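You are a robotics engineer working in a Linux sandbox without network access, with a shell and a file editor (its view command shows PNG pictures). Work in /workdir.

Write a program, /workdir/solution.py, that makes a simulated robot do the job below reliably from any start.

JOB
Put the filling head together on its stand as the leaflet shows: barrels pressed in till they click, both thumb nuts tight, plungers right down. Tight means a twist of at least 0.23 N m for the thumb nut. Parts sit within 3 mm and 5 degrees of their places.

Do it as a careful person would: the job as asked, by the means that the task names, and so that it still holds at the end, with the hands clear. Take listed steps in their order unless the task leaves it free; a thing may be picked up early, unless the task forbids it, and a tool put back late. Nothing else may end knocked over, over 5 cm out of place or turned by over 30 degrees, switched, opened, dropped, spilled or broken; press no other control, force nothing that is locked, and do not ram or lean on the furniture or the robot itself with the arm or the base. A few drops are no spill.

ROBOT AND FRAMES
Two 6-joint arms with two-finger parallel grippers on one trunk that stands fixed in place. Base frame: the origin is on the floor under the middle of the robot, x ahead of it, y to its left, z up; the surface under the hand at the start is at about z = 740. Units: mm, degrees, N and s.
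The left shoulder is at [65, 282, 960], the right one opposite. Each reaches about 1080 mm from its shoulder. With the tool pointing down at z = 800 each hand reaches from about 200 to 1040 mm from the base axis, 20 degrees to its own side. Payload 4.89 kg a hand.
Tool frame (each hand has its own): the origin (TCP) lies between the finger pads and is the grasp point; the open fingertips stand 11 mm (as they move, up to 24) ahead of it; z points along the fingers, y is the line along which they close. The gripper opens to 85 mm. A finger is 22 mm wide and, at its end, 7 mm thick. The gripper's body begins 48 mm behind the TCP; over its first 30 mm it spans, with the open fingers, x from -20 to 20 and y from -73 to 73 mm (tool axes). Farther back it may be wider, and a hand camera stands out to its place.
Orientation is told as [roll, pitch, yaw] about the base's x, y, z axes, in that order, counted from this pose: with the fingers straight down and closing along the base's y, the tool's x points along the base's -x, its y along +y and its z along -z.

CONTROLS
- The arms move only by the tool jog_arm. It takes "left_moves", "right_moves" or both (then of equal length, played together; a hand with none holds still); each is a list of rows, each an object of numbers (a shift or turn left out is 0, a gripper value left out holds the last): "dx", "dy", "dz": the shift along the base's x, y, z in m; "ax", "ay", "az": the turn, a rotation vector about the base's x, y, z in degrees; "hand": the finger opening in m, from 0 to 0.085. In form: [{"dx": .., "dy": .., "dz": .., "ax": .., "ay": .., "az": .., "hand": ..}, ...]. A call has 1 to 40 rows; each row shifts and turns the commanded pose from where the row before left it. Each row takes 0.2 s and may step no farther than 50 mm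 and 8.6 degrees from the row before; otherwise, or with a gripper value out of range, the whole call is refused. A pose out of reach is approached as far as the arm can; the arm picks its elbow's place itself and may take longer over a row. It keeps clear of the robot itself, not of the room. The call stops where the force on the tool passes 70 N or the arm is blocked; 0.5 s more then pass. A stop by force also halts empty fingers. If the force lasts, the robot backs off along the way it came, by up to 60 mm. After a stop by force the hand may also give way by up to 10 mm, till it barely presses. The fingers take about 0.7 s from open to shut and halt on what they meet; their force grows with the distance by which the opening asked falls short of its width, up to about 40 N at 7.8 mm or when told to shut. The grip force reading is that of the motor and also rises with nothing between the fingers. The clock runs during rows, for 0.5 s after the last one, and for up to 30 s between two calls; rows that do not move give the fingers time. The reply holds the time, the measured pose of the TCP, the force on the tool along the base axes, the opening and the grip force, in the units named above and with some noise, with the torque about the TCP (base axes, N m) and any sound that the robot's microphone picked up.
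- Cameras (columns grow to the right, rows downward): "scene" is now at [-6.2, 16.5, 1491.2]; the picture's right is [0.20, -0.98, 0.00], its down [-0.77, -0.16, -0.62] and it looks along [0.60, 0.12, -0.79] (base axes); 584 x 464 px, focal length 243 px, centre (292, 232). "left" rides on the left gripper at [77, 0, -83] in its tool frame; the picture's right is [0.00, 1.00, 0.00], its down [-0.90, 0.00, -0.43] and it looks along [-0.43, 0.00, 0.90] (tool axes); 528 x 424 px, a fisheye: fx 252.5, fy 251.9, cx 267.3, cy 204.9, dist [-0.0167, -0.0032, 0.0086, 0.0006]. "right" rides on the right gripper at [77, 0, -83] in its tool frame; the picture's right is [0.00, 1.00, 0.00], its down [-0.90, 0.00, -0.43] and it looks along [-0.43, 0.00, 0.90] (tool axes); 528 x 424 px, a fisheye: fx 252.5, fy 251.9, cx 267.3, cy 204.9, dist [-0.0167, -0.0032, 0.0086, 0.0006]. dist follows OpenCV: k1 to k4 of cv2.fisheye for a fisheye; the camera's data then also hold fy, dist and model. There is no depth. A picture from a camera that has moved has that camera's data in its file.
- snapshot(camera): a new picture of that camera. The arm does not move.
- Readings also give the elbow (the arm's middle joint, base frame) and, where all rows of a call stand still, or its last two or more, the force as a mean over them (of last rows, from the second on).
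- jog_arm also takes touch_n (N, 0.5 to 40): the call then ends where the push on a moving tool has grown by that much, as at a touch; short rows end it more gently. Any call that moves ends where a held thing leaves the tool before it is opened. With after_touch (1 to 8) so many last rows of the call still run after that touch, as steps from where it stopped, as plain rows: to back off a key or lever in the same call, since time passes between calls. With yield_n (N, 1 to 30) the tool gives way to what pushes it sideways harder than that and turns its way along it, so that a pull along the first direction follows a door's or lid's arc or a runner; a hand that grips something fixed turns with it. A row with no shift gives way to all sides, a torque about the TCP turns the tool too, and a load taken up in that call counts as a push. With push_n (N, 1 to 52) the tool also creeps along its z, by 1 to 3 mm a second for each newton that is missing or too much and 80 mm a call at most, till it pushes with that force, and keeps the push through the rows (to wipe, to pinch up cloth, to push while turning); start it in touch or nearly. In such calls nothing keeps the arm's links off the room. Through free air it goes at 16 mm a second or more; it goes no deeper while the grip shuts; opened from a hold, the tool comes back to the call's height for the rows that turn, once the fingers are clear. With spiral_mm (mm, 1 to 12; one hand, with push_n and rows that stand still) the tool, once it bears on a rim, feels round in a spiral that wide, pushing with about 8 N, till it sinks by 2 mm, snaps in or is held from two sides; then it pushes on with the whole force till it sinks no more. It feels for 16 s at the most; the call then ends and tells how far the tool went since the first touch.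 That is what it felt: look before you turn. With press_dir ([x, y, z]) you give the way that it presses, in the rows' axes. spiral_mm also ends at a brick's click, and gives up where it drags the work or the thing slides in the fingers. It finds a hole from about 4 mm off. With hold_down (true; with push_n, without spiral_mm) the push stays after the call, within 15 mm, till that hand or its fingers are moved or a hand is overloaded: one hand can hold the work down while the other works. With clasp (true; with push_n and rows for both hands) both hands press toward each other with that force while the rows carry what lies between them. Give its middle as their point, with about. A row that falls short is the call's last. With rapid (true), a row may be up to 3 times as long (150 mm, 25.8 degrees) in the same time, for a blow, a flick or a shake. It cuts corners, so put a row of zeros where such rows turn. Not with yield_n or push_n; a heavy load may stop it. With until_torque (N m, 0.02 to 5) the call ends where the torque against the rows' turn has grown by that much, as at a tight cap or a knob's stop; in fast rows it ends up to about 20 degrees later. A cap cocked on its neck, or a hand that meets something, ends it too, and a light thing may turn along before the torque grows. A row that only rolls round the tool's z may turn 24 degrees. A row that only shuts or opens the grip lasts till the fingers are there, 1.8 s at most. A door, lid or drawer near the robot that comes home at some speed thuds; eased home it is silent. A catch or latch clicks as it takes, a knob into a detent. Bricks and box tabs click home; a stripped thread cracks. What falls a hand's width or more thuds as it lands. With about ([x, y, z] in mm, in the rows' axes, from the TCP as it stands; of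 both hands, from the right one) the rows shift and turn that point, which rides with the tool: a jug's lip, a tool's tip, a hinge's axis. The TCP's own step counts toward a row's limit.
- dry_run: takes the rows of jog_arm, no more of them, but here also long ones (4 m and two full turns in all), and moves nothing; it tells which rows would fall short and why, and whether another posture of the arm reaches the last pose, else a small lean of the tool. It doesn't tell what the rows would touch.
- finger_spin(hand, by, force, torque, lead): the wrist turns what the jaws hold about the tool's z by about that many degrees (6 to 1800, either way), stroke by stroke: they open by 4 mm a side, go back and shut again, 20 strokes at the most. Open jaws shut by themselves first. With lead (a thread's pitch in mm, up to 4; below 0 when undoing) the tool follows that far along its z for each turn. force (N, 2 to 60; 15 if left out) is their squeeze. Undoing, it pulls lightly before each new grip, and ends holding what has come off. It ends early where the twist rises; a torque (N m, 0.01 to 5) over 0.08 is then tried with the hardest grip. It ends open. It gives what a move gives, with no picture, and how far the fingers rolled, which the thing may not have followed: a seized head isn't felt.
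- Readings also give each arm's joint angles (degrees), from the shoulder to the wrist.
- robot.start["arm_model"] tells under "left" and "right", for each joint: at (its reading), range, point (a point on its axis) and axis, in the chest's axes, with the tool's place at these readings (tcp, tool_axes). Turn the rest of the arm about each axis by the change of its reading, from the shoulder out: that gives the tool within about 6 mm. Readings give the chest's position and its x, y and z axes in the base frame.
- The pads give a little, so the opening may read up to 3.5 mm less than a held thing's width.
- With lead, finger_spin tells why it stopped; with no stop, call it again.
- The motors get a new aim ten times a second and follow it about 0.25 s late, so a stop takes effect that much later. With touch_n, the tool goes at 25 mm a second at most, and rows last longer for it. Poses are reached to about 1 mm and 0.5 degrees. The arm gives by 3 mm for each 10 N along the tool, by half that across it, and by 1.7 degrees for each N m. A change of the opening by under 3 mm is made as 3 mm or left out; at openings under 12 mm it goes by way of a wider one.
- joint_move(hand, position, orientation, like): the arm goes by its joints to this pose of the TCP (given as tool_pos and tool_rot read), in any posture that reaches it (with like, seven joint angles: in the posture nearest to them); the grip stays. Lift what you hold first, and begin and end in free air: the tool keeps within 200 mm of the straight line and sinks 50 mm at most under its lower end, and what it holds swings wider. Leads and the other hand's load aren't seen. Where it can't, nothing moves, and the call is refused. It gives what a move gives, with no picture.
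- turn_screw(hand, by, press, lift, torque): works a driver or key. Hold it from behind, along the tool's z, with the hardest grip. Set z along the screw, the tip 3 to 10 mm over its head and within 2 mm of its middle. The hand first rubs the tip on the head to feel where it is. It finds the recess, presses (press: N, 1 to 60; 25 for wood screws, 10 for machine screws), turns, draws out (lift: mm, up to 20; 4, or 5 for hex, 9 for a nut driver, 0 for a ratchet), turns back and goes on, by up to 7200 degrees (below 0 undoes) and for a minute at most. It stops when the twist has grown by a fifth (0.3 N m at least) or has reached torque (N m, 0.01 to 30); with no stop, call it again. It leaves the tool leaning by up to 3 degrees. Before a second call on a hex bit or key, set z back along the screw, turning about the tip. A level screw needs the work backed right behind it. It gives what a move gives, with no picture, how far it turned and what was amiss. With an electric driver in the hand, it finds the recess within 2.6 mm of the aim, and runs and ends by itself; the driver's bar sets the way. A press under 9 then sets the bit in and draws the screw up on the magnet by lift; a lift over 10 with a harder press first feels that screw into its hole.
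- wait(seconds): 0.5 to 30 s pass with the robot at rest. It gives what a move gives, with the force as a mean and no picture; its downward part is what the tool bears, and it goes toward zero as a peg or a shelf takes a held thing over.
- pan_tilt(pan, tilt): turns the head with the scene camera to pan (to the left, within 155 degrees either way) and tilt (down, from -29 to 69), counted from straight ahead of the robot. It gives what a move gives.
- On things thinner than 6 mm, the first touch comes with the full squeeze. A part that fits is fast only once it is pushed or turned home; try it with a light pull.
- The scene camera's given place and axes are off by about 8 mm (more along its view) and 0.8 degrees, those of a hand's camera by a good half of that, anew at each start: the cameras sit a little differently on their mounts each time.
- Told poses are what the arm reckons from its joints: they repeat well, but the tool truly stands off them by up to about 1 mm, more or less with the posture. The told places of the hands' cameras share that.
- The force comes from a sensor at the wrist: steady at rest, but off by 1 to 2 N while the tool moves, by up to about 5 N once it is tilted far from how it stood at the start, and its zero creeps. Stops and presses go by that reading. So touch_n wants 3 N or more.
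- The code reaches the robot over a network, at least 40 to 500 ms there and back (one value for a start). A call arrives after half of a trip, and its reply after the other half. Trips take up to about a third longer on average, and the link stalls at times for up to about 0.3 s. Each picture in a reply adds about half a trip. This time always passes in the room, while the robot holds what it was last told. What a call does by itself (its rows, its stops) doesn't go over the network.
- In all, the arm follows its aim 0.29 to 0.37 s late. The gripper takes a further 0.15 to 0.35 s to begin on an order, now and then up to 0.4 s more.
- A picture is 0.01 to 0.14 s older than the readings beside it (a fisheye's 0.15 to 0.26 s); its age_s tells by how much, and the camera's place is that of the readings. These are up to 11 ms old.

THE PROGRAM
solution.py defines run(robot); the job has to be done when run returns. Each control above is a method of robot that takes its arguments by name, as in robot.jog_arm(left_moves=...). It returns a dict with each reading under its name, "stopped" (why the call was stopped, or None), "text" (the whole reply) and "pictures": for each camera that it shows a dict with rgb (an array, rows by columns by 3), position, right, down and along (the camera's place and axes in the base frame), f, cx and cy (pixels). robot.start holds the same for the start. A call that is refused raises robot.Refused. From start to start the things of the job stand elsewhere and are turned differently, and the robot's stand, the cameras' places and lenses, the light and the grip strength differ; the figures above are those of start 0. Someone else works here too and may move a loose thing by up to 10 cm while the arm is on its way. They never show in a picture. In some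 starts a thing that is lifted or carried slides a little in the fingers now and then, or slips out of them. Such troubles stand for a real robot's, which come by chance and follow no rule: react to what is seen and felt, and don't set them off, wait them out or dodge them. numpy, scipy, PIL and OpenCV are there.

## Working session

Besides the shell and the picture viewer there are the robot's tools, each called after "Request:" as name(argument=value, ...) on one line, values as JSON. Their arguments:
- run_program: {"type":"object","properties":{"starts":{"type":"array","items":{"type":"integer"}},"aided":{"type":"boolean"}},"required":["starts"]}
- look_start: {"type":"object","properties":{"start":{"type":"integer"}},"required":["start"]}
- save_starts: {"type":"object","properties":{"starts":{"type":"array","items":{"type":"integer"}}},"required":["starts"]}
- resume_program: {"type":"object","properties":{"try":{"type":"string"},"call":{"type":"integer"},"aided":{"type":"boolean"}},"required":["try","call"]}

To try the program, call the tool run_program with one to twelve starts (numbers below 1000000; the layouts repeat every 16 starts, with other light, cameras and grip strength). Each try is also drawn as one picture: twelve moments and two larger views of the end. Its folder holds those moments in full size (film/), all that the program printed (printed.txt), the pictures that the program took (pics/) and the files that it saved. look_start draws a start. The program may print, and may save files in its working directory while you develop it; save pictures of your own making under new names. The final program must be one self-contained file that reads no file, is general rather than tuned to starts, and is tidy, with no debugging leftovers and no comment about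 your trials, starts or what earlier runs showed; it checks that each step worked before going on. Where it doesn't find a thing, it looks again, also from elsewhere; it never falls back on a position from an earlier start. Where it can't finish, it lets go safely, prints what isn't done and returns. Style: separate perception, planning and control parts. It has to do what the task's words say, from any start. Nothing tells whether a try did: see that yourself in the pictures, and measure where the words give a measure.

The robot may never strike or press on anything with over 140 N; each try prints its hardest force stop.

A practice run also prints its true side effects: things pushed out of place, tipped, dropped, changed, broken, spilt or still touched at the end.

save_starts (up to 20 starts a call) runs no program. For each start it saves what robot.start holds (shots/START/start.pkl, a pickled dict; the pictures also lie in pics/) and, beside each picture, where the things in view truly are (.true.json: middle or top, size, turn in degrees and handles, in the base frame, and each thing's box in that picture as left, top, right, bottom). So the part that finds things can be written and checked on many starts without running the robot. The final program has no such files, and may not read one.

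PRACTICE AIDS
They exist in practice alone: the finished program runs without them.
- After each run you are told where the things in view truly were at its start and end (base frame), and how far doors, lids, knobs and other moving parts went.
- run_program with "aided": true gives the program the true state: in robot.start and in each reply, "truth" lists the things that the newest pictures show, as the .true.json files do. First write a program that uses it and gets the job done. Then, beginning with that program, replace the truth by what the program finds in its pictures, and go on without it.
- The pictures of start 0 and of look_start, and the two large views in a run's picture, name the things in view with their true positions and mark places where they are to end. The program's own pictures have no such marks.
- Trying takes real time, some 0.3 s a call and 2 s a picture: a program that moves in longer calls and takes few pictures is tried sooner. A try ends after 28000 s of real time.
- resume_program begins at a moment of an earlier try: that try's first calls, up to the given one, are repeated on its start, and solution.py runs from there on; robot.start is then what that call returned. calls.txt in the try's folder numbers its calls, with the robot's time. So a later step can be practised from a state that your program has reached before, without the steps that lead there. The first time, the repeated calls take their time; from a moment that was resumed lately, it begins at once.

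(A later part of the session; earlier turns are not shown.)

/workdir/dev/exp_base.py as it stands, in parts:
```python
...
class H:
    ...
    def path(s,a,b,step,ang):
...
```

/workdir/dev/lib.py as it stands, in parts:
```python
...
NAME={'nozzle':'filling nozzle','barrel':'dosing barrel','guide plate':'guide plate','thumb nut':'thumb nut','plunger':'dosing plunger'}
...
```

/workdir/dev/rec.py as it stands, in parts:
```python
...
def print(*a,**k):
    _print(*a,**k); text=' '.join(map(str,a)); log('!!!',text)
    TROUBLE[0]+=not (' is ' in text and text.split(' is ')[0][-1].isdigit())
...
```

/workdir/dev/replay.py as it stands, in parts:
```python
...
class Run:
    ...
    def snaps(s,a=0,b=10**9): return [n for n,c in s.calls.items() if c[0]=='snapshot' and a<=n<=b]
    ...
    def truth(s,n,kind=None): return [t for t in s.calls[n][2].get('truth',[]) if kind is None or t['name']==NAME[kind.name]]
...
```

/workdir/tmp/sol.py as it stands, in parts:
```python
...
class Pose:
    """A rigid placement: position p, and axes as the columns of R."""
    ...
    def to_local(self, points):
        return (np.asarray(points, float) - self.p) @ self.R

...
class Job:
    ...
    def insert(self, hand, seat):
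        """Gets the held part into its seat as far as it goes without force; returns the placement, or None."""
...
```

Request:
run_program(starts=[81,82,83,84,85,86,87,88,90,91,94,95], aided=true)

```text
start 81: the program ran to its end; ended at 1478 s after 369 calls; force stops 0; side effects: none; picture: runs/017_start81/film.png
truly, at the start (base frame, mm): filling nozzle middle [717.0, 156.0, 754.0], turned -160.0 degrees; dosing plunger middle [634.0, -156.0, 803.0], turned -90.0 degrees; filling nozzle middle [622.0, 177.0, 751.0], turned 40.0 degrees; dosing plunger middle [634.0, -200.0, 803.0], turned -90.0 degrees; filling nozzle middle [432.0, 219.0, 754.0], turned 89.0 degrees; dosing plunger middle [634.0, -244.0, 803.0], turned -90.0 degrees; guide plate middle [504.0, 15.0, 760.0], turned -90.0 degrees; dosing barrel middle [680.0, 279.0, 752.0], turned -31.0 degrees; dosing barrel middle [689.0, 212.0, 751.0], turned 42.0 degrees; dosing barrel middle [717.0, 99.0, 751.0], turned 82.0 degrees; thumb nut middle [546.0, -165.0, 748.0], turned -55.0 degrees; thumb nut middle [425.0, -168.0, 748.0], turned 41.0 degrees; battery cell middle [629.0, -398.0, 778.0], turned -90.0 degrees; cell cover middle [539.0, -420.0, 748.0], turned -90.0 degrees; battery cell middle [629.0, -442.0, 778.0], turned -90.0 degrees
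truly, at the end (base frame, mm): filling nozzle middle [624.0, 57.0, 801.0], turned -72.0 degrees; dosing plunger middle [624.0, 57.0, 875.0], turned 30.0 degrees; filling nozzle middle [624.0, -27.0, 801.0], turned -147.0 degrees; dosing plunger middle [624.0, -27.0, 875.0], turned -139.0 degrees; filling nozzle middle [624.0, 15.0, 801.0], turned 165.0 degrees; dosing plunger middle [624.0, 15.0, 875.0], turned 15.0 degrees; guide plate middle [624.0, 15.0, 884.0], turned 90.0 degrees; dosing barrel middle [624.0, 15.0, 858.0], turned 180.0 degrees; dosing barrel middle [624.0, -27.0, 858.0], turned -176.0 degrees; dosing barrel middle [624.0, 57.0, 858.0], turned 176.0 degrees; thumb nut middle [624.0, -79.0, 896.0], turned 34.0 degrees; thumb nut middle [624.0, 109.0, 896.0], turned -83.0 degrees; cell cover middle [539.0, -420.0, 748.0], turned -90.0 degrees; vaporiser body middle [569.0, -590.0, 778.0], turned -90.0 degrees; battery cell middle [629.0, -442.0, 778.0], turned -90.0 degrees; battery cell middle [629.0, -398.0, 778.0], turned -90.0 degrees
Nozzle 1 is set into the shelf.
Nozzle 2 is set into the shelf.
Mishap: the nozzle slipped out of the left hand.
Nozzle 3 is set into the shelf.
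Barrel 1 is pressed in till it clicked.
Barrel 2 is pressed in till it clicked.
Barrel 3 is pressed in till it clicked.
Mishap: the guide plate slipped out of the left hand.
The guide plate met a rim; lifting it again.
Guide plate 1 is pressed down to its stop.
Mishap: the thumb nut slipped out of the right hand.
Mishap: the thumb nut slipped out of the right hand.
Thumb nut 1 is tightened to 0.4 N m.
Mishap: the thumb nut slipped out of the right hand.
Mishap: the thumb nut slipped out of the right hand.
Thumb nut 2 is tightened to 0.4 N m.
Plunger 1 is pressed down to its stop.
Plunger 2 is pressed down to its stop.
Plunger 3 is pressed down to its stop.
The filling head is put together.

start 82: the program ran to its end; ended at 2661 s after 793 calls; force stops 0; side effects: none; picture: runs/017_start82/film.png
truly, at the start (base frame, mm): filling nozzle middle [534.0, 107.0, 754.0], turned 71.0 degrees; dosing plunger middle [734.0, -156.0, 803.0], turned -90.0 degrees; filling nozzle middle [651.0, 107.0, 754.0], turned 101.0 degrees; dosing plunger middle [734.0, -200.0, 803.0], turned -90.0 degrees; filling nozzle middle [465.0, -66.0, 754.0], turned 31.0 degrees; dosing plunger middle [734.0, -244.0, 803.0], turned -90.0 degrees; guide plate middle [604.0, 15.0, 760.0], turned -90.0 degrees; dosing barrel middle [730.0, 314.0, 754.0], turned 130.0 degrees; dosing barrel middle [878.0, 271.0, 751.0], turned -29.0 degrees; dosing barrel middle [691.0, 195.0, 751.0], turned -11.0 degrees; thumb nut middle [654.0, -213.0, 748.0], turned 122.0 degrees; thumb nut middle [515.0, -316.0, 748.0], turned -122.0 degrees; battery cell middle [729.0, -398.0, 778.0], turned -90.0 degrees; battery cell middle [729.0, -442.0, 778.0], turned -90.0 degrees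; cell cover middle [639.0, -420.0, 748.0], turned -90.0 degrees; leaflet middle [881.0, -95.0, 873.0], turned -92.0 degrees
truly, at the end (base frame, mm): filling nozzle middle [723.0, 15.0, 808.0], turned 161.0 degrees; dosing plunger middle [484.0, 214.0, 749.0], turned 22.0 degrees; filling nozzle middle [724.0, 58.0, 801.0], turned -132.0 degrees; dosing plunger middle [449.0, 15.0, 749.0], turned 21.0 degrees; filling nozzle middle [724.0, -27.0, 801.0], turned 123.0 degrees; dosing plunger middle [710.0, 16.0, 839.0], turned 112.0 degrees; guide plate middle [724.0, 16.0, 884.0], turned 90.0 degrees; dosing barrel middle [724.0, -27.0, 858.0], turned -164.0 degrees; dosing barrel middle [746.0, 18.0, 860.0], turned 162.0 degrees; dosing barrel middle [724.0, 58.0, 858.0], turned 148.0 degrees; thumb nut middle [724.0, 109.0, 896.0], turned 154.0 degrees; thumb nut middle [724.0, -79.0, 896.0], turned -41.0 degrees
Nozzle 1 is set into the shelf.
Nozzle 2 is set into the shelf.
Nozzle 3 is set into the shelf.
Barrel 1 is pressed in till it clicked.
The barrel isn't where it was; looking for it.
Barrel 2 is pressed in till it clicked.
Barrel 3 is pressed in till it clicked.
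Mishap: the guide plate slipped out of the left hand.
Mishap: the left arm has no clear way.
Guide plate 1 is pressed down to its stop.
Thumb nut 1 is tightened to 0.4 N m.
Thumb nut 2 is tightened to 0.4 N m.
The plunger met a rim; lifting it again.
The plunger met a rim; lifting it again.
Mishap: the right arm has no clear way.
The plunger met a rim; lifting it again.
The plunger met a rim; lifting it again.
Mishap: the right arm has no clear way.
The plunger met a rim; lifting it again.
The plunger met a rim; lifting it again.
Mishap: the plunger slipped out of the left hand.
The plunger met a rim; lifting it again.
The plunger met a rim; lifting it again.
The plunger met a rim; lifting it again.
The plunger met a rim; lifting it again.
The plunger met a rim; lifting it again.
The plunger met a rim; lifting it again.
The plunger met a rim; lifting it again.
The plunger met a rim; lifting it again.
The plunger met a rim; lifting it again.
The plunger met a rim; lifting it again.
The plunger met a rim; lifting it again.
The plunger met a rim; lifting it again.
The plunger met a rim; lifting it again.
The plunger met a rim; lifting it again.
The plunger met a rim; lifting it again.
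The plunger met a rim; lifting it again.
The plunger met a rim; lifting it again.
The plunger met a rim; lifting it again.
The plunger met a rim; lifting it again.
The plunger met a rim; lifting it again.
Not done: plunger 1, plunger 2, plunger 3.

start 83: the program ran to its end; ended at 1433 s after 381 calls; force stops 0; side effects: none; picture: runs/017_start83/film.png
truly, at the start (base frame, mm): filling nozzle middle [578.0, 280.0, 750.0], turned 157.0 degrees; dosing plunger middle [634.0, -156.0, 803.0], turned -90.0 degrees; filling nozzle middle [413.0, 159.0, 754.0], turned -99.0 degrees; dosing plunger middle [634.0, -200.0, 803.0], turned -90.0 degrees; filling nozzle middle [534.0, -19.0, 750.0], turned -136.0 degrees; dosing plunger middle [634.0, -244.0, 803.0], turned -90.0 degrees; guide plate middle [504.0, 15.0, 760.0], turned -90.0 degrees; dosing barrel middle [777.0, 271.0, 751.0], turned 119.0 degrees; dosing barrel middle [675.0, 164.0, 753.0], turned -63.0 degrees; dosing barrel middle [730.0, 134.0, 751.0], turned -3.0 degrees; thumb nut middle [589.0, -193.0, 748.0], turned 6.0 degrees; thumb nut middle [499.0, -343.0, 748.0], turned -131.0 degrees; battery cell middle [629.0, -398.0, 778.0], turned -90.0 degrees; battery cell middle [629.0, -442.0, 778.0], turned -90.0 degrees; cell cover middle [539.0, -420.0, 748.0], turned -90.0 degrees; leaflet middle [868.0, -5.0, 873.0], turned -87.0 degrees
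truly, at the end (base frame, mm): filling nozzle middle [624.0, -27.0, 801.0], turned -12.0 degrees; dosing plunger middle [624.0, 57.0, 875.0], turned 30.0 degrees; filling nozzle middle [624.0, 15.0, 801.0], turned 170.0 degrees; dosing plunger middle [623.0, -27.0, 875.0], turned -135.0 degrees; filling nozzle middle [624.0, 57.0, 801.0], turned -110.0 degrees; dosing plunger middle [624.0, 15.0, 875.0], turned 15.0 degrees; guide plate middle [624.0, 15.0, 884.0], turned -90.0 degrees; dosing barrel middle [624.0, 15.0, 858.0], turned 162.0 degrees; dosing barrel middle [624.0, 57.0, 858.0], turned 120.0 degrees; dosing barrel middle [624.0, -27.0, 858.0], turned -178.0 degrees; thumb nut middle [624.0, 109.0, 896.0], turned -151.0 degrees; thumb nut middle [624.0, -79.0, 896.0], turned -34.0 degrees; cell cover middle [539.0, -420.0, 748.0], turned -90.0 degrees; vaporiser body middle [569.0, -590.0, 778.0], turned -90.0 degrees; battery cell middle [629.0, -442.0, 778.0], turned -90.0 degrees; battery cell middle [629.0, -398.0, 778.0], turned -90.0 degrees
Nozzle 1 is set into the shelf.
Nozzle 2 is set into the shelf.
Mishap: the nozzle slipped out of the right hand.
Nozzle 3 is set into the shelf.
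Barrel 1 is pressed in till it clicked.
Barrel 2 is pressed in till it clicked.
Mishap: the barrel slipped out of the left hand.
Barrel 3 is pressed in till it clicked.
Mishap: the guide plate slipped out of the left hand.
Guide plate 1 is pressed down to its stop.
Mishap: the thumb nut slipped out of the right hand.
Thumb nut 1 is tightened to 0.4 N m.
Mishap: the thumb nut slipped out of the right hand.
Thumb nut 2 is tightened to 0.4 N m.
Plunger 1 is pressed down to its stop.
Plunger 2 is pressed down to its stop.
Plunger 3 is pressed down to its stop.
The filling head is put together.

start 84: the program ran to its end; ended at 1437 s after 376 calls; force stops 0; side effects: none; picture: runs/017_start84/film.png
truly, at the start (base frame, mm): filling nozzle middle [417.0, 245.0, 754.0], turned -8.0 degrees; dosing plunger middle [684.0, -206.0, 803.0], turned -90.0 degrees; filling nozzle middle [787.0, 72.0, 754.0], turned 85.0 degrees; dosing plunger middle [684.0, -250.0, 803.0], turned -90.0 degrees; filling nozzle middle [768.0, -161.0, 754.0], turned 68.0 degrees; dosing plunger middle [684.0, -294.0, 803.0], turned -90.0 degrees; guide plate middle [554.0, -35.0, 760.0], turned -90.0 degrees; dosing barrel middle [851.0, 177.0, 751.0], turned -45.0 degrees; dosing barrel middle [684.0, 180.0, 784.0], turned -90.0 degrees; dosing barrel middle [777.0, 126.0, 751.0], turned 78.0 degrees; thumb nut middle [611.0, -131.0, 748.0], turned 168.0 degrees; thumb nut middle [611.0, -245.0, 748.0], turned -116.0 degrees
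truly, at the end (base frame, mm): filling nozzle middle [674.0, -77.0, 801.0], turned 105.0 degrees; dosing plunger middle [674.0, 7.0, 875.0], turned 45.0 degrees; filling nozzle middle [674.0, -35.0, 801.0], turned 69.0 degrees; dosing plunger middle [674.0, -77.0, 875.0], turned 30.0 degrees; filling nozzle middle [674.0, 7.0, 801.0], turned -106.0 degrees; dosing plunger middle [674.0, -35.0, 875.0], turned 15.0 degrees; guide plate middle [674.0, -34.0, 884.0], turned -90.0 degrees; dosing barrel middle [674.0, -35.0, 858.0], turned -178.0 degrees; dosing barrel middle [674.0, 7.0, 858.0], turned -169.0 degrees; dosing barrel middle [674.0, -77.0, 858.0], turned -165.0 degrees; thumb nut middle [674.0, -129.0, 896.0], turned -54.0 degrees; thumb nut middle [674.0, 59.0, 896.0], turned 94.0 degrees; cell cover middle [589.0, -470.0, 748.0], turned -90.0 degrees
Mishap: the nozzle slipped out of the left hand.
Nozzle 1 is set into the shelf.
Nozzle 2 is set into the shelf.
Nozzle 3 is set into the shelf.
Mishap: the barrel slipped out of the left hand.
Barrel 1 is pressed in till it clicked.
Barrel 2 is pressed in till it clicked.
Barrel 3 is pressed in till it clicked.
Mishap: the guide plate slipped out of the right hand.
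Guide plate 1 is pressed down to its stop.
Mishap: the thumb nut slipped out of the right hand.
The thumb nut met a rim; lifting it again.
Thumb nut 1 is tightened to 0.4 N m.
Mishap: the thumb nut slipped out of the right hand.
Thumb nut 2 is tightened to 0.4 N m.
Plunger 1 is pressed down to its stop.
Plunger 2 is pressed down to its stop.
Plunger 3 is pressed down to its stop.
The filling head is put together.

start 85: the program ran to its end; ended at 1157 s after 318 calls; force stops 0; side effects: none; picture: runs/017_start85/film.png
truly, at the start (base frame, mm): filling nozzle middle [768.0, 133.0, 750.0], turned 57.0 degrees; dosing plunger middle [684.0, -206.0, 803.0], turned -90.0 degrees; filling nozzle middle [449.0, 174.0, 754.0], turned -171.0 degrees; dosing plunger middle [684.0, -250.0, 803.0], turned -90.0 degrees; filling nozzle middle [746.0, 194.0, 754.0], turned 68.0 degrees; dosing plunger middle [684.0, -294.0, 803.0], turned -90.0 degrees; guide plate middle [554.0, -35.0, 760.0], turned -90.0 degrees; dosing barrel middle [894.0, 223.0, 751.0], turned -50.0 degrees; dosing barrel middle [650.0, 156.0, 751.0], turned -2.0 degrees; dosing barrel middle [753.0, 106.0, 751.0], turned 51.0 degrees; thumb nut middle [570.0, -187.0, 748.0], turned 164.0 degrees; thumb nut middle [425.0, -197.0, 748.0], turned 175.0 degrees; battery cell middle [679.0, -448.0, 778.0], turned -90.0 degrees; cell cover middle [589.0, -470.0, 748.0], turned -90.0 degrees; battery cell middle [679.0, -492.0, 778.0], turned -90.0 degrees
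truly, at the end (base frame, mm): filling nozzle middle [674.0, 7.0, 801.0], turned 10.0 degrees; dosing plunger middle [674.0, 8.0, 875.0], turned -26.0 degrees; filling nozzle middle [674.0, -35.0, 801.0], turned 167.0 degrees; dosing plunger middle [673.0, -77.0, 875.0], turned 45.0 degrees; filling nozzle middle [674.0, -77.0, 801.0], turned 72.0 degrees; dosing plunger middle [674.0, -35.0, 875.0], turned 15.0 degrees; guide plate middle [674.0, -35.0, 884.0], turned -90.0 degrees; dosing barrel middle [674.0, -77.0, 858.0], turned -165.0 degrees; dosing barrel middle [674.0, 7.0, 858.0], turned 111.0 degrees; dosing barrel middle [674.0, -35.0, 858.0], turned -39.0 degrees; thumb nut middle [674.0, 59.0, 896.0], turned -119.0 degrees; thumb nut middle [674.0, -129.0, 896.0], turned -143.0 degrees; cell cover middle [589.0, -470.0, 748.0], turned -90.0 degrees
Nozzle 1 is set into the shelf.
Nozzle 2 is set into the shelf.
Nozzle 3 is set into the shelf.
Barrel 1 is pressed in till it clicked.
Barrel 2 is pressed in till it clicked.
Mishap: the barrel slipped out of the left hand.
Barrel 3 is pressed in till it clicked.
Mishap: the guide plate slipped out of the right hand.
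Guide plate 1 is pressed down to its stop.
Thumb nut 1 is tightened to 0.4 N m.
Thumb nut 2 is tightened to 0.4 N m.
Plunger 1 is pressed down to its stop.
Plunger 2 is pressed down to its stop.
Mishap: the plunger slipped out of the right hand.
Plunger 3 is pressed down to its stop.
The filling head is put together.

start 86: the program ran to its end; ended at 1869 s after 504 calls; force stops 0; side effects: none; picture: runs/017_start86/film.png
truly, at the start (base frame, mm): filling nozzle middle [795.0, 256.0, 754.0], turned 119.0 degrees; dosing plunger middle [634.0, -106.0, 803.0], turned -90.0 degrees; filling nozzle middle [460.0, 264.0, 754.0], turned 71.0 degrees; dosing plunger middle [634.0, -150.0, 803.0], turned -90.0 degrees; filling nozzle middle [638.0, 389.0, 750.0], turned 109.0 degrees; dosing plunger middle [634.0, -194.0, 803.0], turned -90.0 degrees; guide plate middle [504.0, 65.0, 760.0], turned -90.0 degrees; dosing barrel middle [676.0, 339.0, 751.0], turned 4.0 degrees; dosing barrel middle [689.0, 240.0, 751.0], turned -2.0 degrees; dosing barrel middle [720.0, 205.0, 751.0], turned -17.0 degrees; thumb nut middle [499.0, -96.0, 748.0], turned 40.0 degrees; thumb nut middle [466.0, -176.0, 748.0], turned 23.0 degrees; battery cell middle [629.0, -348.0, 778.0], turned -90.0 degrees; leaflet middle [859.0, -17.0, 873.0], turned -90.0 degrees; battery cell middle [629.0, -392.0, 778.0], turned -90.0 degrees; cell cover middle [539.0, -370.0, 748.0], turned -90.0 degrees
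truly, at the end (base frame, mm): filling nozzle middle [624.0, 107.0, 801.0], turned -120.0 degrees; dosing plunger middle [624.0, 23.0, 875.0], turned 30.0 degrees; filling nozzle middle [624.0, 65.0, 801.0], turned 168.0 degrees; dosing plunger middle [623.0, 107.0, 875.0], turned 29.0 degrees; filling nozzle middle [624.0, 23.0, 801.0], turned 133.0 degrees; dosing plunger middle [624.0, 65.0, 875.0], turned 15.0 degrees; guide plate middle [624.0, 65.0, 884.0], turned -90.0 degrees; dosing barrel middle [624.0, 107.0, 858.0], turned -119.0 degrees; dosing barrel middle [624.0, 65.0, 858.0], turned 72.0 degrees; dosing barrel middle [624.0, 23.0, 858.0], turned -88.0 degrees; thumb nut middle [624.0, 159.0, 896.0], turned 132.0 degrees; thumb nut middle [624.0, -29.0, 896.0], turned 85.0 degrees; vaporiser body middle [569.0, -540.0, 778.0], turned -90.0 degrees; cell cover middle [539.0, -370.0, 748.0], turned -90.0 degrees; battery cell middle [629.0, -392.0, 778.0], turned -90.0 degrees; battery cell middle [629.0, -348.0, 778.0], turned -90.0 degrees
Nozzle 1 is set into the shelf.
Nozzle 2 is set into the shelf.
Nozzle 3 is set into the shelf.
Mishap: the barrel slipped out of the left hand.
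Barrel 1 is pressed in till it clicked.
Barrel 2 is pressed in till it clicked.
Barrel 3 is pressed in till it clicked.
Mishap: the guide plate slipped out of the left hand.
Mishap: the guide plate slipped out of the left hand.
Mishap: the guide plate is caught.
Guide plate 1 is pressed down to its stop.
Thumb nut 1 is tightened to 0.4 N m.
Thumb nut 2 is tightened to 0.4 N m.
Plunger 1 is pressed down to its stop.
Mishap: the plunger slipped out of the right hand.
Plunger 2 is pressed down to its stop.
Plunger 3 is pressed down to its stop.
The filling head is put together.

start 87: the program ran to its end; ended at 1637 s after 460 calls; force stops 0; side effects: none; picture: runs/017_start87/film.png
truly, at the start (base frame, mm): filling nozzle middle [773.0, 105.0, 754.0], turned -28.0 degrees; dosing plunger middle [684.0, -206.0, 803.0], turned -90.0 degrees; filling nozzle middle [548.0, 207.0, 754.0], turned 16.0 degrees; dosing plunger middle [684.0, -250.0, 803.0], turned -90.0 degrees; filling nozzle middle [480.0, 147.0, 754.0], turned -107.0 degrees; dosing plunger middle [684.0, -294.0, 803.0], turned -90.0 degrees; guide plate middle [554.0, -35.0, 760.0], turned -90.0 degrees; dosing barrel middle [749.0, 265.0, 751.0], turned -139.0 degrees; dosing barrel middle [768.0, 178.0, 751.0], turned 23.0 degrees; dosing barrel middle [684.0, 136.0, 784.0], turned -90.0 degrees; thumb nut middle [571.0, -190.0, 748.0], turned 100.0 degrees; thumb nut middle [547.0, -335.0, 748.0], turned 21.0 degrees; battery cell middle [679.0, -448.0, 778.0], turned -90.0 degrees; battery cell middle [679.0, -492.0, 778.0], turned -90.0 degrees; cell cover middle [589.0, -470.0, 748.0], turned -90.0 degrees; leaflet middle [924.0, -52.0, 873.0], turned -86.0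 degrees
truly, at the end (base frame, mm): filling nozzle middle [674.0, 7.0, 801.0], turned -105.0 degrees; dosing plunger middle [674.0, -77.0, 875.0], turned 29.0 degrees; filling nozzle middle [674.0, -35.0, 801.0], turned 168.0 degrees; dosing plunger middle [674.0, 7.0, 875.0], turned -106.0 degrees; filling nozzle middle [674.0, -77.0, 801.0], turned 73.0 degrees; dosing plunger middle [674.0, -35.0, 875.0], turned -165.0 degrees; guide plate middle [673.0, -35.0, 884.0], turned -90.0 degrees; dosing barrel middle [674.0, -77.0, 858.0], turned -163.0 degrees; dosing barrel middle [674.0, 7.0, 858.0], turned 153.0 degrees; dosing barrel middle [674.0, -35.0, 858.0], turned 135.0 degrees; thumb nut middle [674.0, 59.0, 896.0], turned -75.0 degrees; thumb nut middle [674.0, -129.0, 896.0], turned 89.0 degrees; cell cover middle [589.0, -470.0, 748.0], turned -90.0 degrees
Mishap: the nozzle slipped out of the left hand.
Nozzle 1 is set into the shelf.
Nozzle 2 is set into the shelf.
Nozzle 3 is set into the shelf.
Barrel 1 is pressed in till it clicked.
Barrel 2 is pressed in till it clicked.
Barrel 3 is pressed in till it clicked.
Mishap: the guide plate slipped out of the right hand.
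The guide plate isn't where it was; looking for it.
The guide plate isn't where it was; looking for it.
The guide plate isn't where it was; looking for it.
Mishap: the guide plate slipped out of the left hand.
Guide plate 1 is pressed down to its stop.
Thumb nut 1 is tightened to 0.4 N m.
Mishap: the thumb nut slipped out of the right hand.
Thumb nut 2 is tightened to 0.4 N m.
Plunger 1 is pressed down to its stop.
Mishap: the plunger slipped out of the right hand.
Plunger 2 is pressed down to its stop.
Mishap: the plunger slipped out of the right hand.
Plunger 3 is pressed down to its stop.
The filling head is put together.

start 88: the program ran to its end; ended at 1165 s after 292 calls; force stops 0; side effects: none; picture: runs/017_start88/film.png
truly, at the start (base frame, mm): filling nozzle middle [427.0, -25.0, 754.0], turned -127.0 degrees; dosing plunger middle [634.0, -206.0, 803.0], turned -90.0 degrees; filling nozzle middle [524.0, 305.0, 754.0], turned -143.0 degrees; dosing plunger middle [634.0, -250.0, 803.0], turned -90.0 degrees; filling nozzle middle [371.0, 131.0, 754.0], turned 176.0 degrees; dosing plunger middle [634.0, -294.0, 803.0], turned -90.0 degrees; guide plate middle [504.0, -35.0, 760.0], turned -90.0 degrees; dosing barrel middle [806.0, 261.0, 751.0], turned 20.0 degrees; dosing barrel middle [715.0, 154.0, 751.0], turned 146.0 degrees; dosing barrel middle [572.0, 168.0, 751.0], turned 3.0 degrees; thumb nut middle [435.0, -173.0, 748.0], turned -145.0 degrees; thumb nut middle [515.0, -240.0, 748.0], turned -134.0 degrees
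truly, at the end (base frame, mm): filling nozzle middle [624.0, 7.0, 801.0], turned -124.0 degrees; dosing plunger middle [623.0, 7.0, 875.0], turned 30.0 degrees; filling nozzle middle [624.0, -77.0, 801.0], turned 119.0 degrees; dosing plunger middle [624.0, -77.0, 875.0], turned -135.0 degrees; filling nozzle middle [624.0, -35.0, 801.0], turned 168.0 degrees; dosing plunger middle [624.0, -34.0, 875.0], turned 15.0 degrees; guide plate middle [624.0, -35.0, 884.0], turned -90.0 degrees; dosing barrel middle [624.0, -35.0, 858.0], turned 158.0 degrees; dosing barrel middle [624.0, -77.0, 858.0], turned 135.0 degrees; dosing barrel middle [624.0, 7.0, 858.0], turned 26.0 degrees; thumb nut middle [624.0, -129.0, 896.0], turned -65.0 degrees; thumb nut middle [624.0, 59.0, 896.0], turned 125.0 degrees; cell cover middle [539.0, -470.0, 748.0], turned -90.0 degrees; battery cell middle [629.0, -492.0, 778.0], turned -90.0 degrees; battery cell middle [629.0, -448.0, 778.0], turned -90.0 degrees; vaporiser body middle [569.0, -640.0, 778.0], turned -90.0 degrees
Nozzle 1 is set into the shelf.
Nozzle 2 is set into the shelf.
Nozzle 3 is set into the shelf.
Barrel 1 is pressed in till it clicked.
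Barrel 2 is pressed in till it clicked.
Barrel 3 is pressed in till it clicked.
Mishap: the guide plate slipped out of the right hand.
The guide plate met a rim; lifting it again.
The guide plate met a rim; lifting it again.
Guide plate 1 is pressed down to its stop.
Thumb nut 1 is tightened to 0.4 N m.
Thumb nut 2 is tightened to 0.4 N m.
Plunger 1 is pressed down to its stop.
Plunger 2 is pressed down to its stop.
Plunger 3 is pressed down to its stop.
The filling head is put together.

start 90: the program ran to its end; ended at 1091 s after 301 calls; force stops 0; side effects: none; picture: runs/017_start90/film.png
truly, at the start (base frame, mm): filling nozzle middle [526.0, 153.0, 754.0], turned 156.0 degrees; dosing plunger middle [734.0, -156.0, 803.0], turned -90.0 degrees; filling nozzle middle [674.0, 9.0, 754.0], turned 51.0 degrees; dosing plunger middle [734.0, -200.0, 803.0], turned -90.0 degrees; filling nozzle middle [596.0, 365.0, 754.0], turned 95.0 degrees; dosing plunger middle [734.0, -244.0, 803.0], turned -90.0 degrees; guide plate middle [604.0, 15.0, 760.0], turned -90.0 degrees; dosing barrel middle [842.0, 331.0, 751.0], turned -69.0 degrees; dosing barrel middle [829.0, 244.0, 751.0], turned -69.0 degrees; dosing barrel middle [802.0, 163.0, 751.0], turned 156.0 degrees; thumb nut middle [797.0, -145.0, 748.0], turned 108.0 degrees; thumb nut middle [545.0, -207.0, 748.0], turned -134.0 degrees; battery cell middle [729.0, -398.0, 778.0], turned -90.0 degrees; cell cover middle [639.0, -420.0, 748.0], turned -90.0 degrees; battery cell middle [729.0, -442.0, 778.0], turned -90.0 degrees
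truly, at the end (base frame, mm): filling nozzle middle [724.0, 15.0, 801.0], turned 160.0 degrees; dosing plunger middle [724.0, 57.0, 875.0], turned 30.0 degrees; filling nozzle middle [724.0, 57.0, 801.0], turned 151.0 degrees; dosing plunger middle [724.0, -28.0, 875.0], turned 30.0 degrees; filling nozzle middle [724.0, -27.0, 801.0], turned 148.0 degrees; dosing plunger middle [724.0, 15.0, 875.0], turned 15.0 degrees; guide plate middle [724.0, 14.0, 884.0], turned 90.0 degrees; dosing barrel middle [724.0, -27.0, 858.0], turned -160.0 degrees; dosing barrel middle [724.0, 57.0, 858.0], turned -90.0 degrees; dosing barrel middle [724.0, 15.0, 858.0], turned 100.0 degrees; thumb nut middle [724.0, -79.0, 896.0], turned -133.0 degrees; thumb nut middle [724.0, 109.0, 896.0], turned 86.0 degrees
Nozzle 1 is set into the shelf.
Nozzle 2 is set into the shelf.
Nozzle 3 is set into the shelf.
Mishap: the barrel slipped out of the left hand.
Barrel 1 is pressed in till it clicked.
Barrel 2 is pressed in till it clicked.
The barrel isn't where it was; looking for it.
Barrel 3 is pressed in till it clicked.
Mishap: the guide plate slipped out of the left hand.
Guide plate 1 is pressed down to its stop.
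Mishap: the thumb nut slipped out of the right hand.
Thumb nut 1 is tightened to 0.4 N m.
Thumb nut 2 is tightened to 0.4 N m.
Plunger 1 is pressed down to its stop.
Plunger 2 is pressed down to its stop.
Plunger 3 is pressed down to its stop.
The filling head is put together.

start 91: the program ran to its end; ended at 1182 s after 305 calls; force stops 0; side effects: none; picture: runs/017_start91/film.png
truly, at the start (base frame, mm): filling nozzle middle [786.0, 300.0, 754.0], turned 89.0 degrees; dosing plunger middle [684.0, -206.0, 803.0], turned -90.0 degrees; filling nozzle middle [473.0, 183.0, 754.0], turned 76.0 degrees; dosing plunger middle [684.0, -250.0, 803.0], turned -90.0 degrees; filling nozzle middle [630.0, -183.0, 750.0], turned -146.0 degrees; dosing plunger middle [684.0, -294.0, 803.0], turned -90.0 degrees; guide plate middle [554.0, -35.0, 760.0], turned -90.0 degrees; dosing barrel middle [632.0, 317.0, 751.0], turned -31.0 degrees; dosing barrel middle [768.0, 212.0, 751.0], turned -31.0 degrees; dosing barrel middle [730.0, 94.0, 753.0], turned 54.0 degrees; thumb nut middle [624.0, -224.0, 748.0], turned 163.0 degrees; thumb nut middle [513.0, -335.0, 748.0], turned 11.0 degrees; battery cell middle [679.0, -448.0, 778.0], turned -90.0 degrees; cell cover middle [589.0, -470.0, 748.0], turned -90.0 degrees; battery cell middle [679.0, -492.0, 778.0], turned -90.0 degrees
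truly, at the end (base frame, mm): filling nozzle middle [674.0, 7.0, 801.0], turned 20.0 degrees; dosing plunger middle [673.0, 7.0, 875.0], turned 30.0 degrees; filling nozzle middle [674.0, -35.0, 801.0], turned 167.0 degrees; dosing plunger middle [673.0, -77.0, 875.0], turned 30.0 degrees; filling nozzle middle [674.0, -77.0, 801.0], turned -74.0 degrees; dosing plunger middle [673.0, -35.0, 875.0], turned 15.0 degrees; guide plate middle [674.0, -35.0, 884.0], turned 90.0 degrees; dosing barrel middle [674.0, -35.0, 858.0], turned 168.0 degrees; dosing barrel middle [674.0, -77.0, 858.0], turned -168.0 degrees; dosing barrel middle [674.0, 7.0, 858.0], turned 166.0 degrees; thumb nut middle [674.0, 59.0, 896.0], turned -7.0 degrees; thumb nut middle [674.0, -129.0, 896.0], turned 84.0 degrees; cell cover middle [589.0, -470.0, 748.0], turned -90.0 degrees
Nozzle 1 is set into the shelf.
Mishap: the nozzle slipped out of the left hand.
Nozzle 2 is set into the shelf.
Nozzle 3 is set into the shelf.
Barrel 1 is pressed in till it clicked.
Barrel 2 is pressed in till it clicked.
Barrel 3 is pressed in till it clicked.
Mishap: the guide plate slipped out of the right hand.
Guide plate 1 is pressed down to its stop.
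Thumb nut 1 is tightened to 0.4 N m.
Thumb nut 2 is tightened to 0.4 N m.
Plunger 1 is pressed down to its stop.
Plunger 2 is pressed down to its stop.
Plunger 3 is pressed down to its stop.
The filling head is put together.

start 94: the program ran to its end; ended at 1341 s after 349 calls; force stops 0; side effects: none; picture: runs/017_start94/film.png
truly, at the start (base frame, mm): filling nozzle middle [828.0, 11.0, 754.0], turned -152.0 degrees; dosing plunger middle [734.0, -256.0, 803.0], turned -90.0 degrees; filling nozzle middle [439.0, 49.0, 754.0], turned 129.0 degrees; dosing plunger middle [734.0, -300.0, 803.0], turned -90.0 degrees; filling nozzle middle [774.0, 284.0, 754.0], turned -33.0 degrees; dosing plunger middle [734.0, -344.0, 803.0], turned -90.0 degrees; guide plate middle [604.0, -85.0, 760.0], turned -90.0 degrees; dosing barrel middle [639.0, 259.0, 751.0], turned 135.0 degrees; dosing barrel middle [818.0, 93.0, 751.0], turned 159.0 degrees; dosing barrel middle [691.0, 84.0, 751.0], turned -22.0 degrees; thumb nut middle [656.0, -284.0, 748.0], turned 109.0 degrees; thumb nut middle [667.0, -371.0, 748.0], turned 6.0 degrees
truly, at the end (base frame, mm): filling nozzle middle [724.0, -43.0, 801.0], turned 47.0 degrees; dosing plunger middle [724.0, -127.0, 875.0], turned 30.0 degrees; filling nozzle middle [724.0, -85.0, 801.0], turned 170.0 degrees; dosing plunger middle [723.0, -43.0, 875.0], turned 27.0 degrees; filling nozzle middle [724.0, -127.0, 801.0], turned 126.0 degrees; dosing plunger middle [724.0, -85.0, 875.0], turned 17.0 degrees; guide plate middle [724.0, -85.0, 884.0], turned 90.0 degrees; dosing barrel middle [724.0, -85.0, 858.0], turned 169.0 degrees; dosing barrel middle [724.0, -127.0, 858.0],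 turned -91.0 degrees; dosing barrel middle [724.0, -43.0, 858.0], turned 149.0 degrees; thumb nut middle [724.0, -179.0, 896.0], turned 119.0 degrees; thumb nut middle [724.0, 9.0, 896.0], turned 128.0 degrees
Nozzle 1 is set into the shelf.
Nozzle 2 is set into the shelf.
Mishap: the nozzle slipped out of the left hand.
Nozzle 3 is set into the shelf.
Barrel 1 is pressed in till it clicked.
Mishap: the barrel slipped out of the left hand.
Barrel 2 is pressed in till it clicked.
Barrel 3 is pressed in till it clicked.
Mishap: the guide plate slipped out of the right hand.
Guide plate 1 is pressed down to its stop.
Mishap: the thumb nut slipped out of the right hand.
Thumb nut 1 is tightened to 0.4 N m.
Thumb nut 2 is tightened to 0.4 N m.
Plunger 1 is pressed down to its stop.
Mishap: the plunger slipped out of the right hand.
Plunger 2 is pressed down to its stop.
Plunger 3 is pressed down to its stop.
The filling head is put together.

start 95: the program ran to its end; ended at 1469 s after 414 calls; force stops 0; side effects: none; picture: runs/017_start95/film.png
truly, at the start (base frame, mm): filling nozzle middle [728.0, 99.0, 754.0], turned -44.0 degrees; dosing plunger middle [634.0, -156.0, 803.0], turned -90.0 degrees; filling nozzle middle [709.0, -6.0, 754.0], turned -69.0 degrees; dosing plunger middle [634.0, -200.0, 803.0], turned -90.0 degrees; filling nozzle middle [436.0, 135.0, 754.0], turned -62.0 degrees; dosing plunger middle [634.0, -244.0, 803.0], turned -90.0 degrees; guide plate middle [504.0, 15.0, 760.0], turned -90.0 degrees; dosing barrel middle [776.0, 324.0, 751.0], turned 82.0 degrees; dosing barrel middle [714.0, 253.0, 751.0], turned -170.0 degrees; dosing barrel middle [700.0, 181.0, 751.0], turned 129.0 degrees; thumb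 nut middle [486.0, -141.0, 748.0], turned -32.0 degrees; thumb nut middle [727.0, -251.0, 748.0], turned 175.0 degrees; battery cell middle [629.0, -398.0, 778.0], turned -90.0 degrees
truly, at the end (base frame, mm): filling nozzle middle [624.0, 57.0, 801.0], turned -175.0 degrees; dosing plunger middle [624.0, -27.0, 875.0], turned -135.0 degrees; filling nozzle middle [624.0, -27.0, 801.0], turned 123.0 degrees; dosing plunger middle [624.0, 57.0, 875.0], turned 168.0 degrees; filling nozzle middle [624.0, 15.0, 801.0], turned -162.0 degrees; dosing plunger middle [624.0, 15.0, 875.0], turned 15.0 degrees; guide plate middle [624.0, 15.0, 884.0], turned -90.0 degrees; dosing barrel middle [624.0, 15.0, 858.0], turned -176.0 degrees; dosing barrel middle [624.0, -27.0, 858.0], turned -174.0 degrees; dosing barrel middle [624.0, 57.0, 858.0], turned 160.0 degrees; thumb nut middle [624.0, -79.0, 896.0], turned 46.0 degrees; thumb nut middle [624.0, 109.0, 896.0], turned -106.0 degrees; cell cover middle [539.0, -420.0, 748.0], turned -90.0 degrees; vaporiser body middle [569.0, -590.0, 778.0], turned -90.0 degrees; battery cell middle [629.0, -442.0, 778.0], turned -90.0 degrees; battery cell middle [629.0, -398.0, 778.0], turned -90.0 degrees
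Nozzle 1 is set into the shelf.
Mishap: the nozzle slipped out of the left hand.
Nozzle 2 is set into the shelf.
Nozzle 3 is set into the shelf.
Barrel 1 is pressed in till it clicked.
Barrel 2 is pressed in till it clicked.
Barrel 3 is pressed in till it clicked.
Mishap: the guide plate slipped out of the left hand.
Mishap: the guide plate slipped out of the left hand.
The guide plate met a rim; lifting it again.
The guide plate met a rim; lifting it again.
The guide plate met a rim; lifting it again.
Guide plate 1 is pressed down to its stop.
Thumb nut 1 is tightened to 0.4 N m.
Thumb nut 2 is tightened to 0.4 N m.
Plunger 1 is pressed down to its stop.
Mishap: the plunger slipped out of the right hand.
Plunger 2 is pressed down to its stop.
Mishap: the plunger slipped out of the left hand.
Plunger 3 is pressed down to its stop.
The filling head is put together.
```

```bash
cd /workdir; grep -v "snap\| jog " runs/017_start82/log.txt | sed -n '/Barrel 3/,/Thumb nut 1/p' | cut -c1-170; python3 - <<'E'
import sys; sys.path.insert(0,'/workdir/dev')
from replay import *
for s in (81,82,83,84,85,86,87,88,90,91,94,95):
    name=f'017_start{s}'; r=Run(name); st=Pose(*r.notes[3][2]['station']); last=None; k=0
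    for n in r.snaps(100):
        T=[(t['name'][-6:],*st.to_local(np.array(t['centre'])).round().astype(int).tolist(),t['tilt']) for t in r.truth(n) if t['name'] in(NAME['nozzle'],NAME['barrel'])]
        T=sorted(t for t in T if abs(t[1])<35 and abs(t[2])<70 and t[3]>50 and (t[3]<72 or 110<t[3]<128) and 2<min(t[4],180-t[4]))
        if T and T!=last and k<3: print(name,n,T); last=T; k+=1
E
```

```text
!!! Barrel 3 is pressed in till it clicked.
next_pick === guide plate left direct=True at[-120 -0 20] slant0 w36 c0.0 open52 lean0 camz0.0 lift1 (1.0s)
fit_again guide plate m0.71 s0.47 moved[0.0 -0.4 -0.0] 0.0deg err[0.5 -0.1 0.3] tilt 0.3/0 (0.3s)
DROP guide plate 20
!!! Mishap: the guide plate slipped out of the left hand.
find_parts 3v guide plate [-25 3 79]130 (12.2s)
TRUTH [('[-25 3 78]', 129)]
next_pick === guide plate left direct=True at[-25 3 79] slant0 w36 c1.5 open52 lean50 camz0.0 lift1 (0.1s)
fit_again guide plate m0.72 s0.40 moved[-0.6 -0.4 -0.0] 0.1deg err[-0.7 -0.4 0.9] tilt 129.7/129 (0.3s)
!!! Mishap: the left arm has no clear way.
laying_out [-336 -135 26] (0.3s)
find_parts 3v guide plate [-310 -149 4]0 (2.7s)
TRUTH [('[-25 3 78]', 129)]
next_pick === guide plate right direct=True at[-310 -149 4] slant0 w36 c2.5 open52 lean0 camz0.0 lift1 (0.0s)
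fit_again guide plate m0.77 s0.70 moved[-0.2 -0.0 -0.0] 0.0deg err[-284.5 -151.8 -73.8] tilt 0.0/129 (0.4s)
fit_held 2v guide plate m0.75 s0.55 moved[0.2 0.4 -0.3] 0.1deg err[0.5 0.7 0.3] tilt 0.3/180 (0.6s)
line_up short0 az91 (1.2s)
lower True part-seat [0.5 0.6 0.0] (0.0s)
fit_seated 2v guide plate m0.77 s0.68 moved[0.3 0.3 -0.1] 0.2deg err[0.5 -0.4 0.1] tilt 0.2/180 (0.4s)
!!! Guide plate 1 is pressed down to its stop.
next_pick === thumb nut right direct=True at[-209 -331 8] slant0 w28 c0.0 open44 lean0 camz0.0 lift1 (0.9s)
fit_again thumb nut m0.84 s0.72 moved[0.1 -0.3 -0.0] 0.0deg err[0.9 0.2 0.7] tilt 0.0/0 (0.2s)
fit_held 2v thumb nut m0.72 s0.62 moved[-0.5 -0.2 -0.3] 1.2deg err[-0.2 -0.0 0.1] tilt 1.1/1 (0.5s)
line_up short0 az13 (1.2s)
lower True part-seat [-0.8 -0.2 5.0] (0.0s)
  #201 r55 t707 r fin 0 hand=right by=1800 lead=1.25 torque=0.4 [724.8 -78.9 917.9] F[-1 -0 0] w41.6  ['fingers rolled: 1050.0', 'strokes: 7']
  #202 r62 t757 r fin 0 hand=right by=1800 lead=1.25 torque=0.4 [723.9 -78.8 917.5] F[-0 0 -0] w42.4 the twist at the wrist rose to the torque asked for ['fingers rolled:
fit_seated 2v thumb nut m0.75 s0.54 moved[-0.3 -0.2 -0.9] 0.4deg err[-0.0 0.1 -0.1] tilt 0.4/0 (0.2s)
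!!! Thumb nut 1 is tightened to 0.4 N m.
017_start81 177 [('barrel', 9, -54, 120, 15), ('nozzle', 0, -42, 65, 15)]
017_start81 192 [('barrel', 9, -53, 121, 14), ('nozzle', 0, -42, 65, 14)]
017_start81 212 [('barrel', 7, -50, 120, 10), ('nozzle', 1, -42, 64, 10)]
017_start82 153 [('barrel', -3, -49, 120, 171), ('barrel', 27, 1, 119, 29), ('nozzle', -1, 0, 69, 29), ('nozzle', 0, -41, 63, 9)]
017_start82 182 [('barrel', 26, 0, 119, 28), ('nozzle', -1, 0, 69, 28)]
017_start82 236 [('barrel', 26, 1, 119, 28), ('nozzle', -1, 0, 69, 28)]
017_start88 145 [('barrel', 7, -9, 121, 13), ('barrel', 8, 52, 121, 14), ('nozzle', -1, 1, 65, 13), ('nozzle', -1, 41, 65, 14)]
017_start88 156 [('barrel', 6, -8, 122, 11), ('barrel', 6, 50, 122, 11), ('nozzle', 0, 1, 65, 11), ('nozzle', 0, 41, 66, 11)]
017_start88 162 [('barrel', 5, -7, 121, 10), ('barrel', 6, 50, 122, 11), ('nozzle', 0, 1, 65, 10), ('nozzle', 0, 41, 66, 11)]
017_start91 115 [('nozzle', -1, 41, 116, 3)]
017_start91 117 [('nozzle', 0, 41, 116, 3)]
017_start95 130 [('nozzle', 0, 42, 115, 3)]
017_start95 197 [('barrel', 3, -55, 120, 165), ('nozzle', 0, -41, 65, 15)]
017_start95 211 [('barrel', 5, -51, 121, 168), ('nozzle', 0, -41, 65, 12)]
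```

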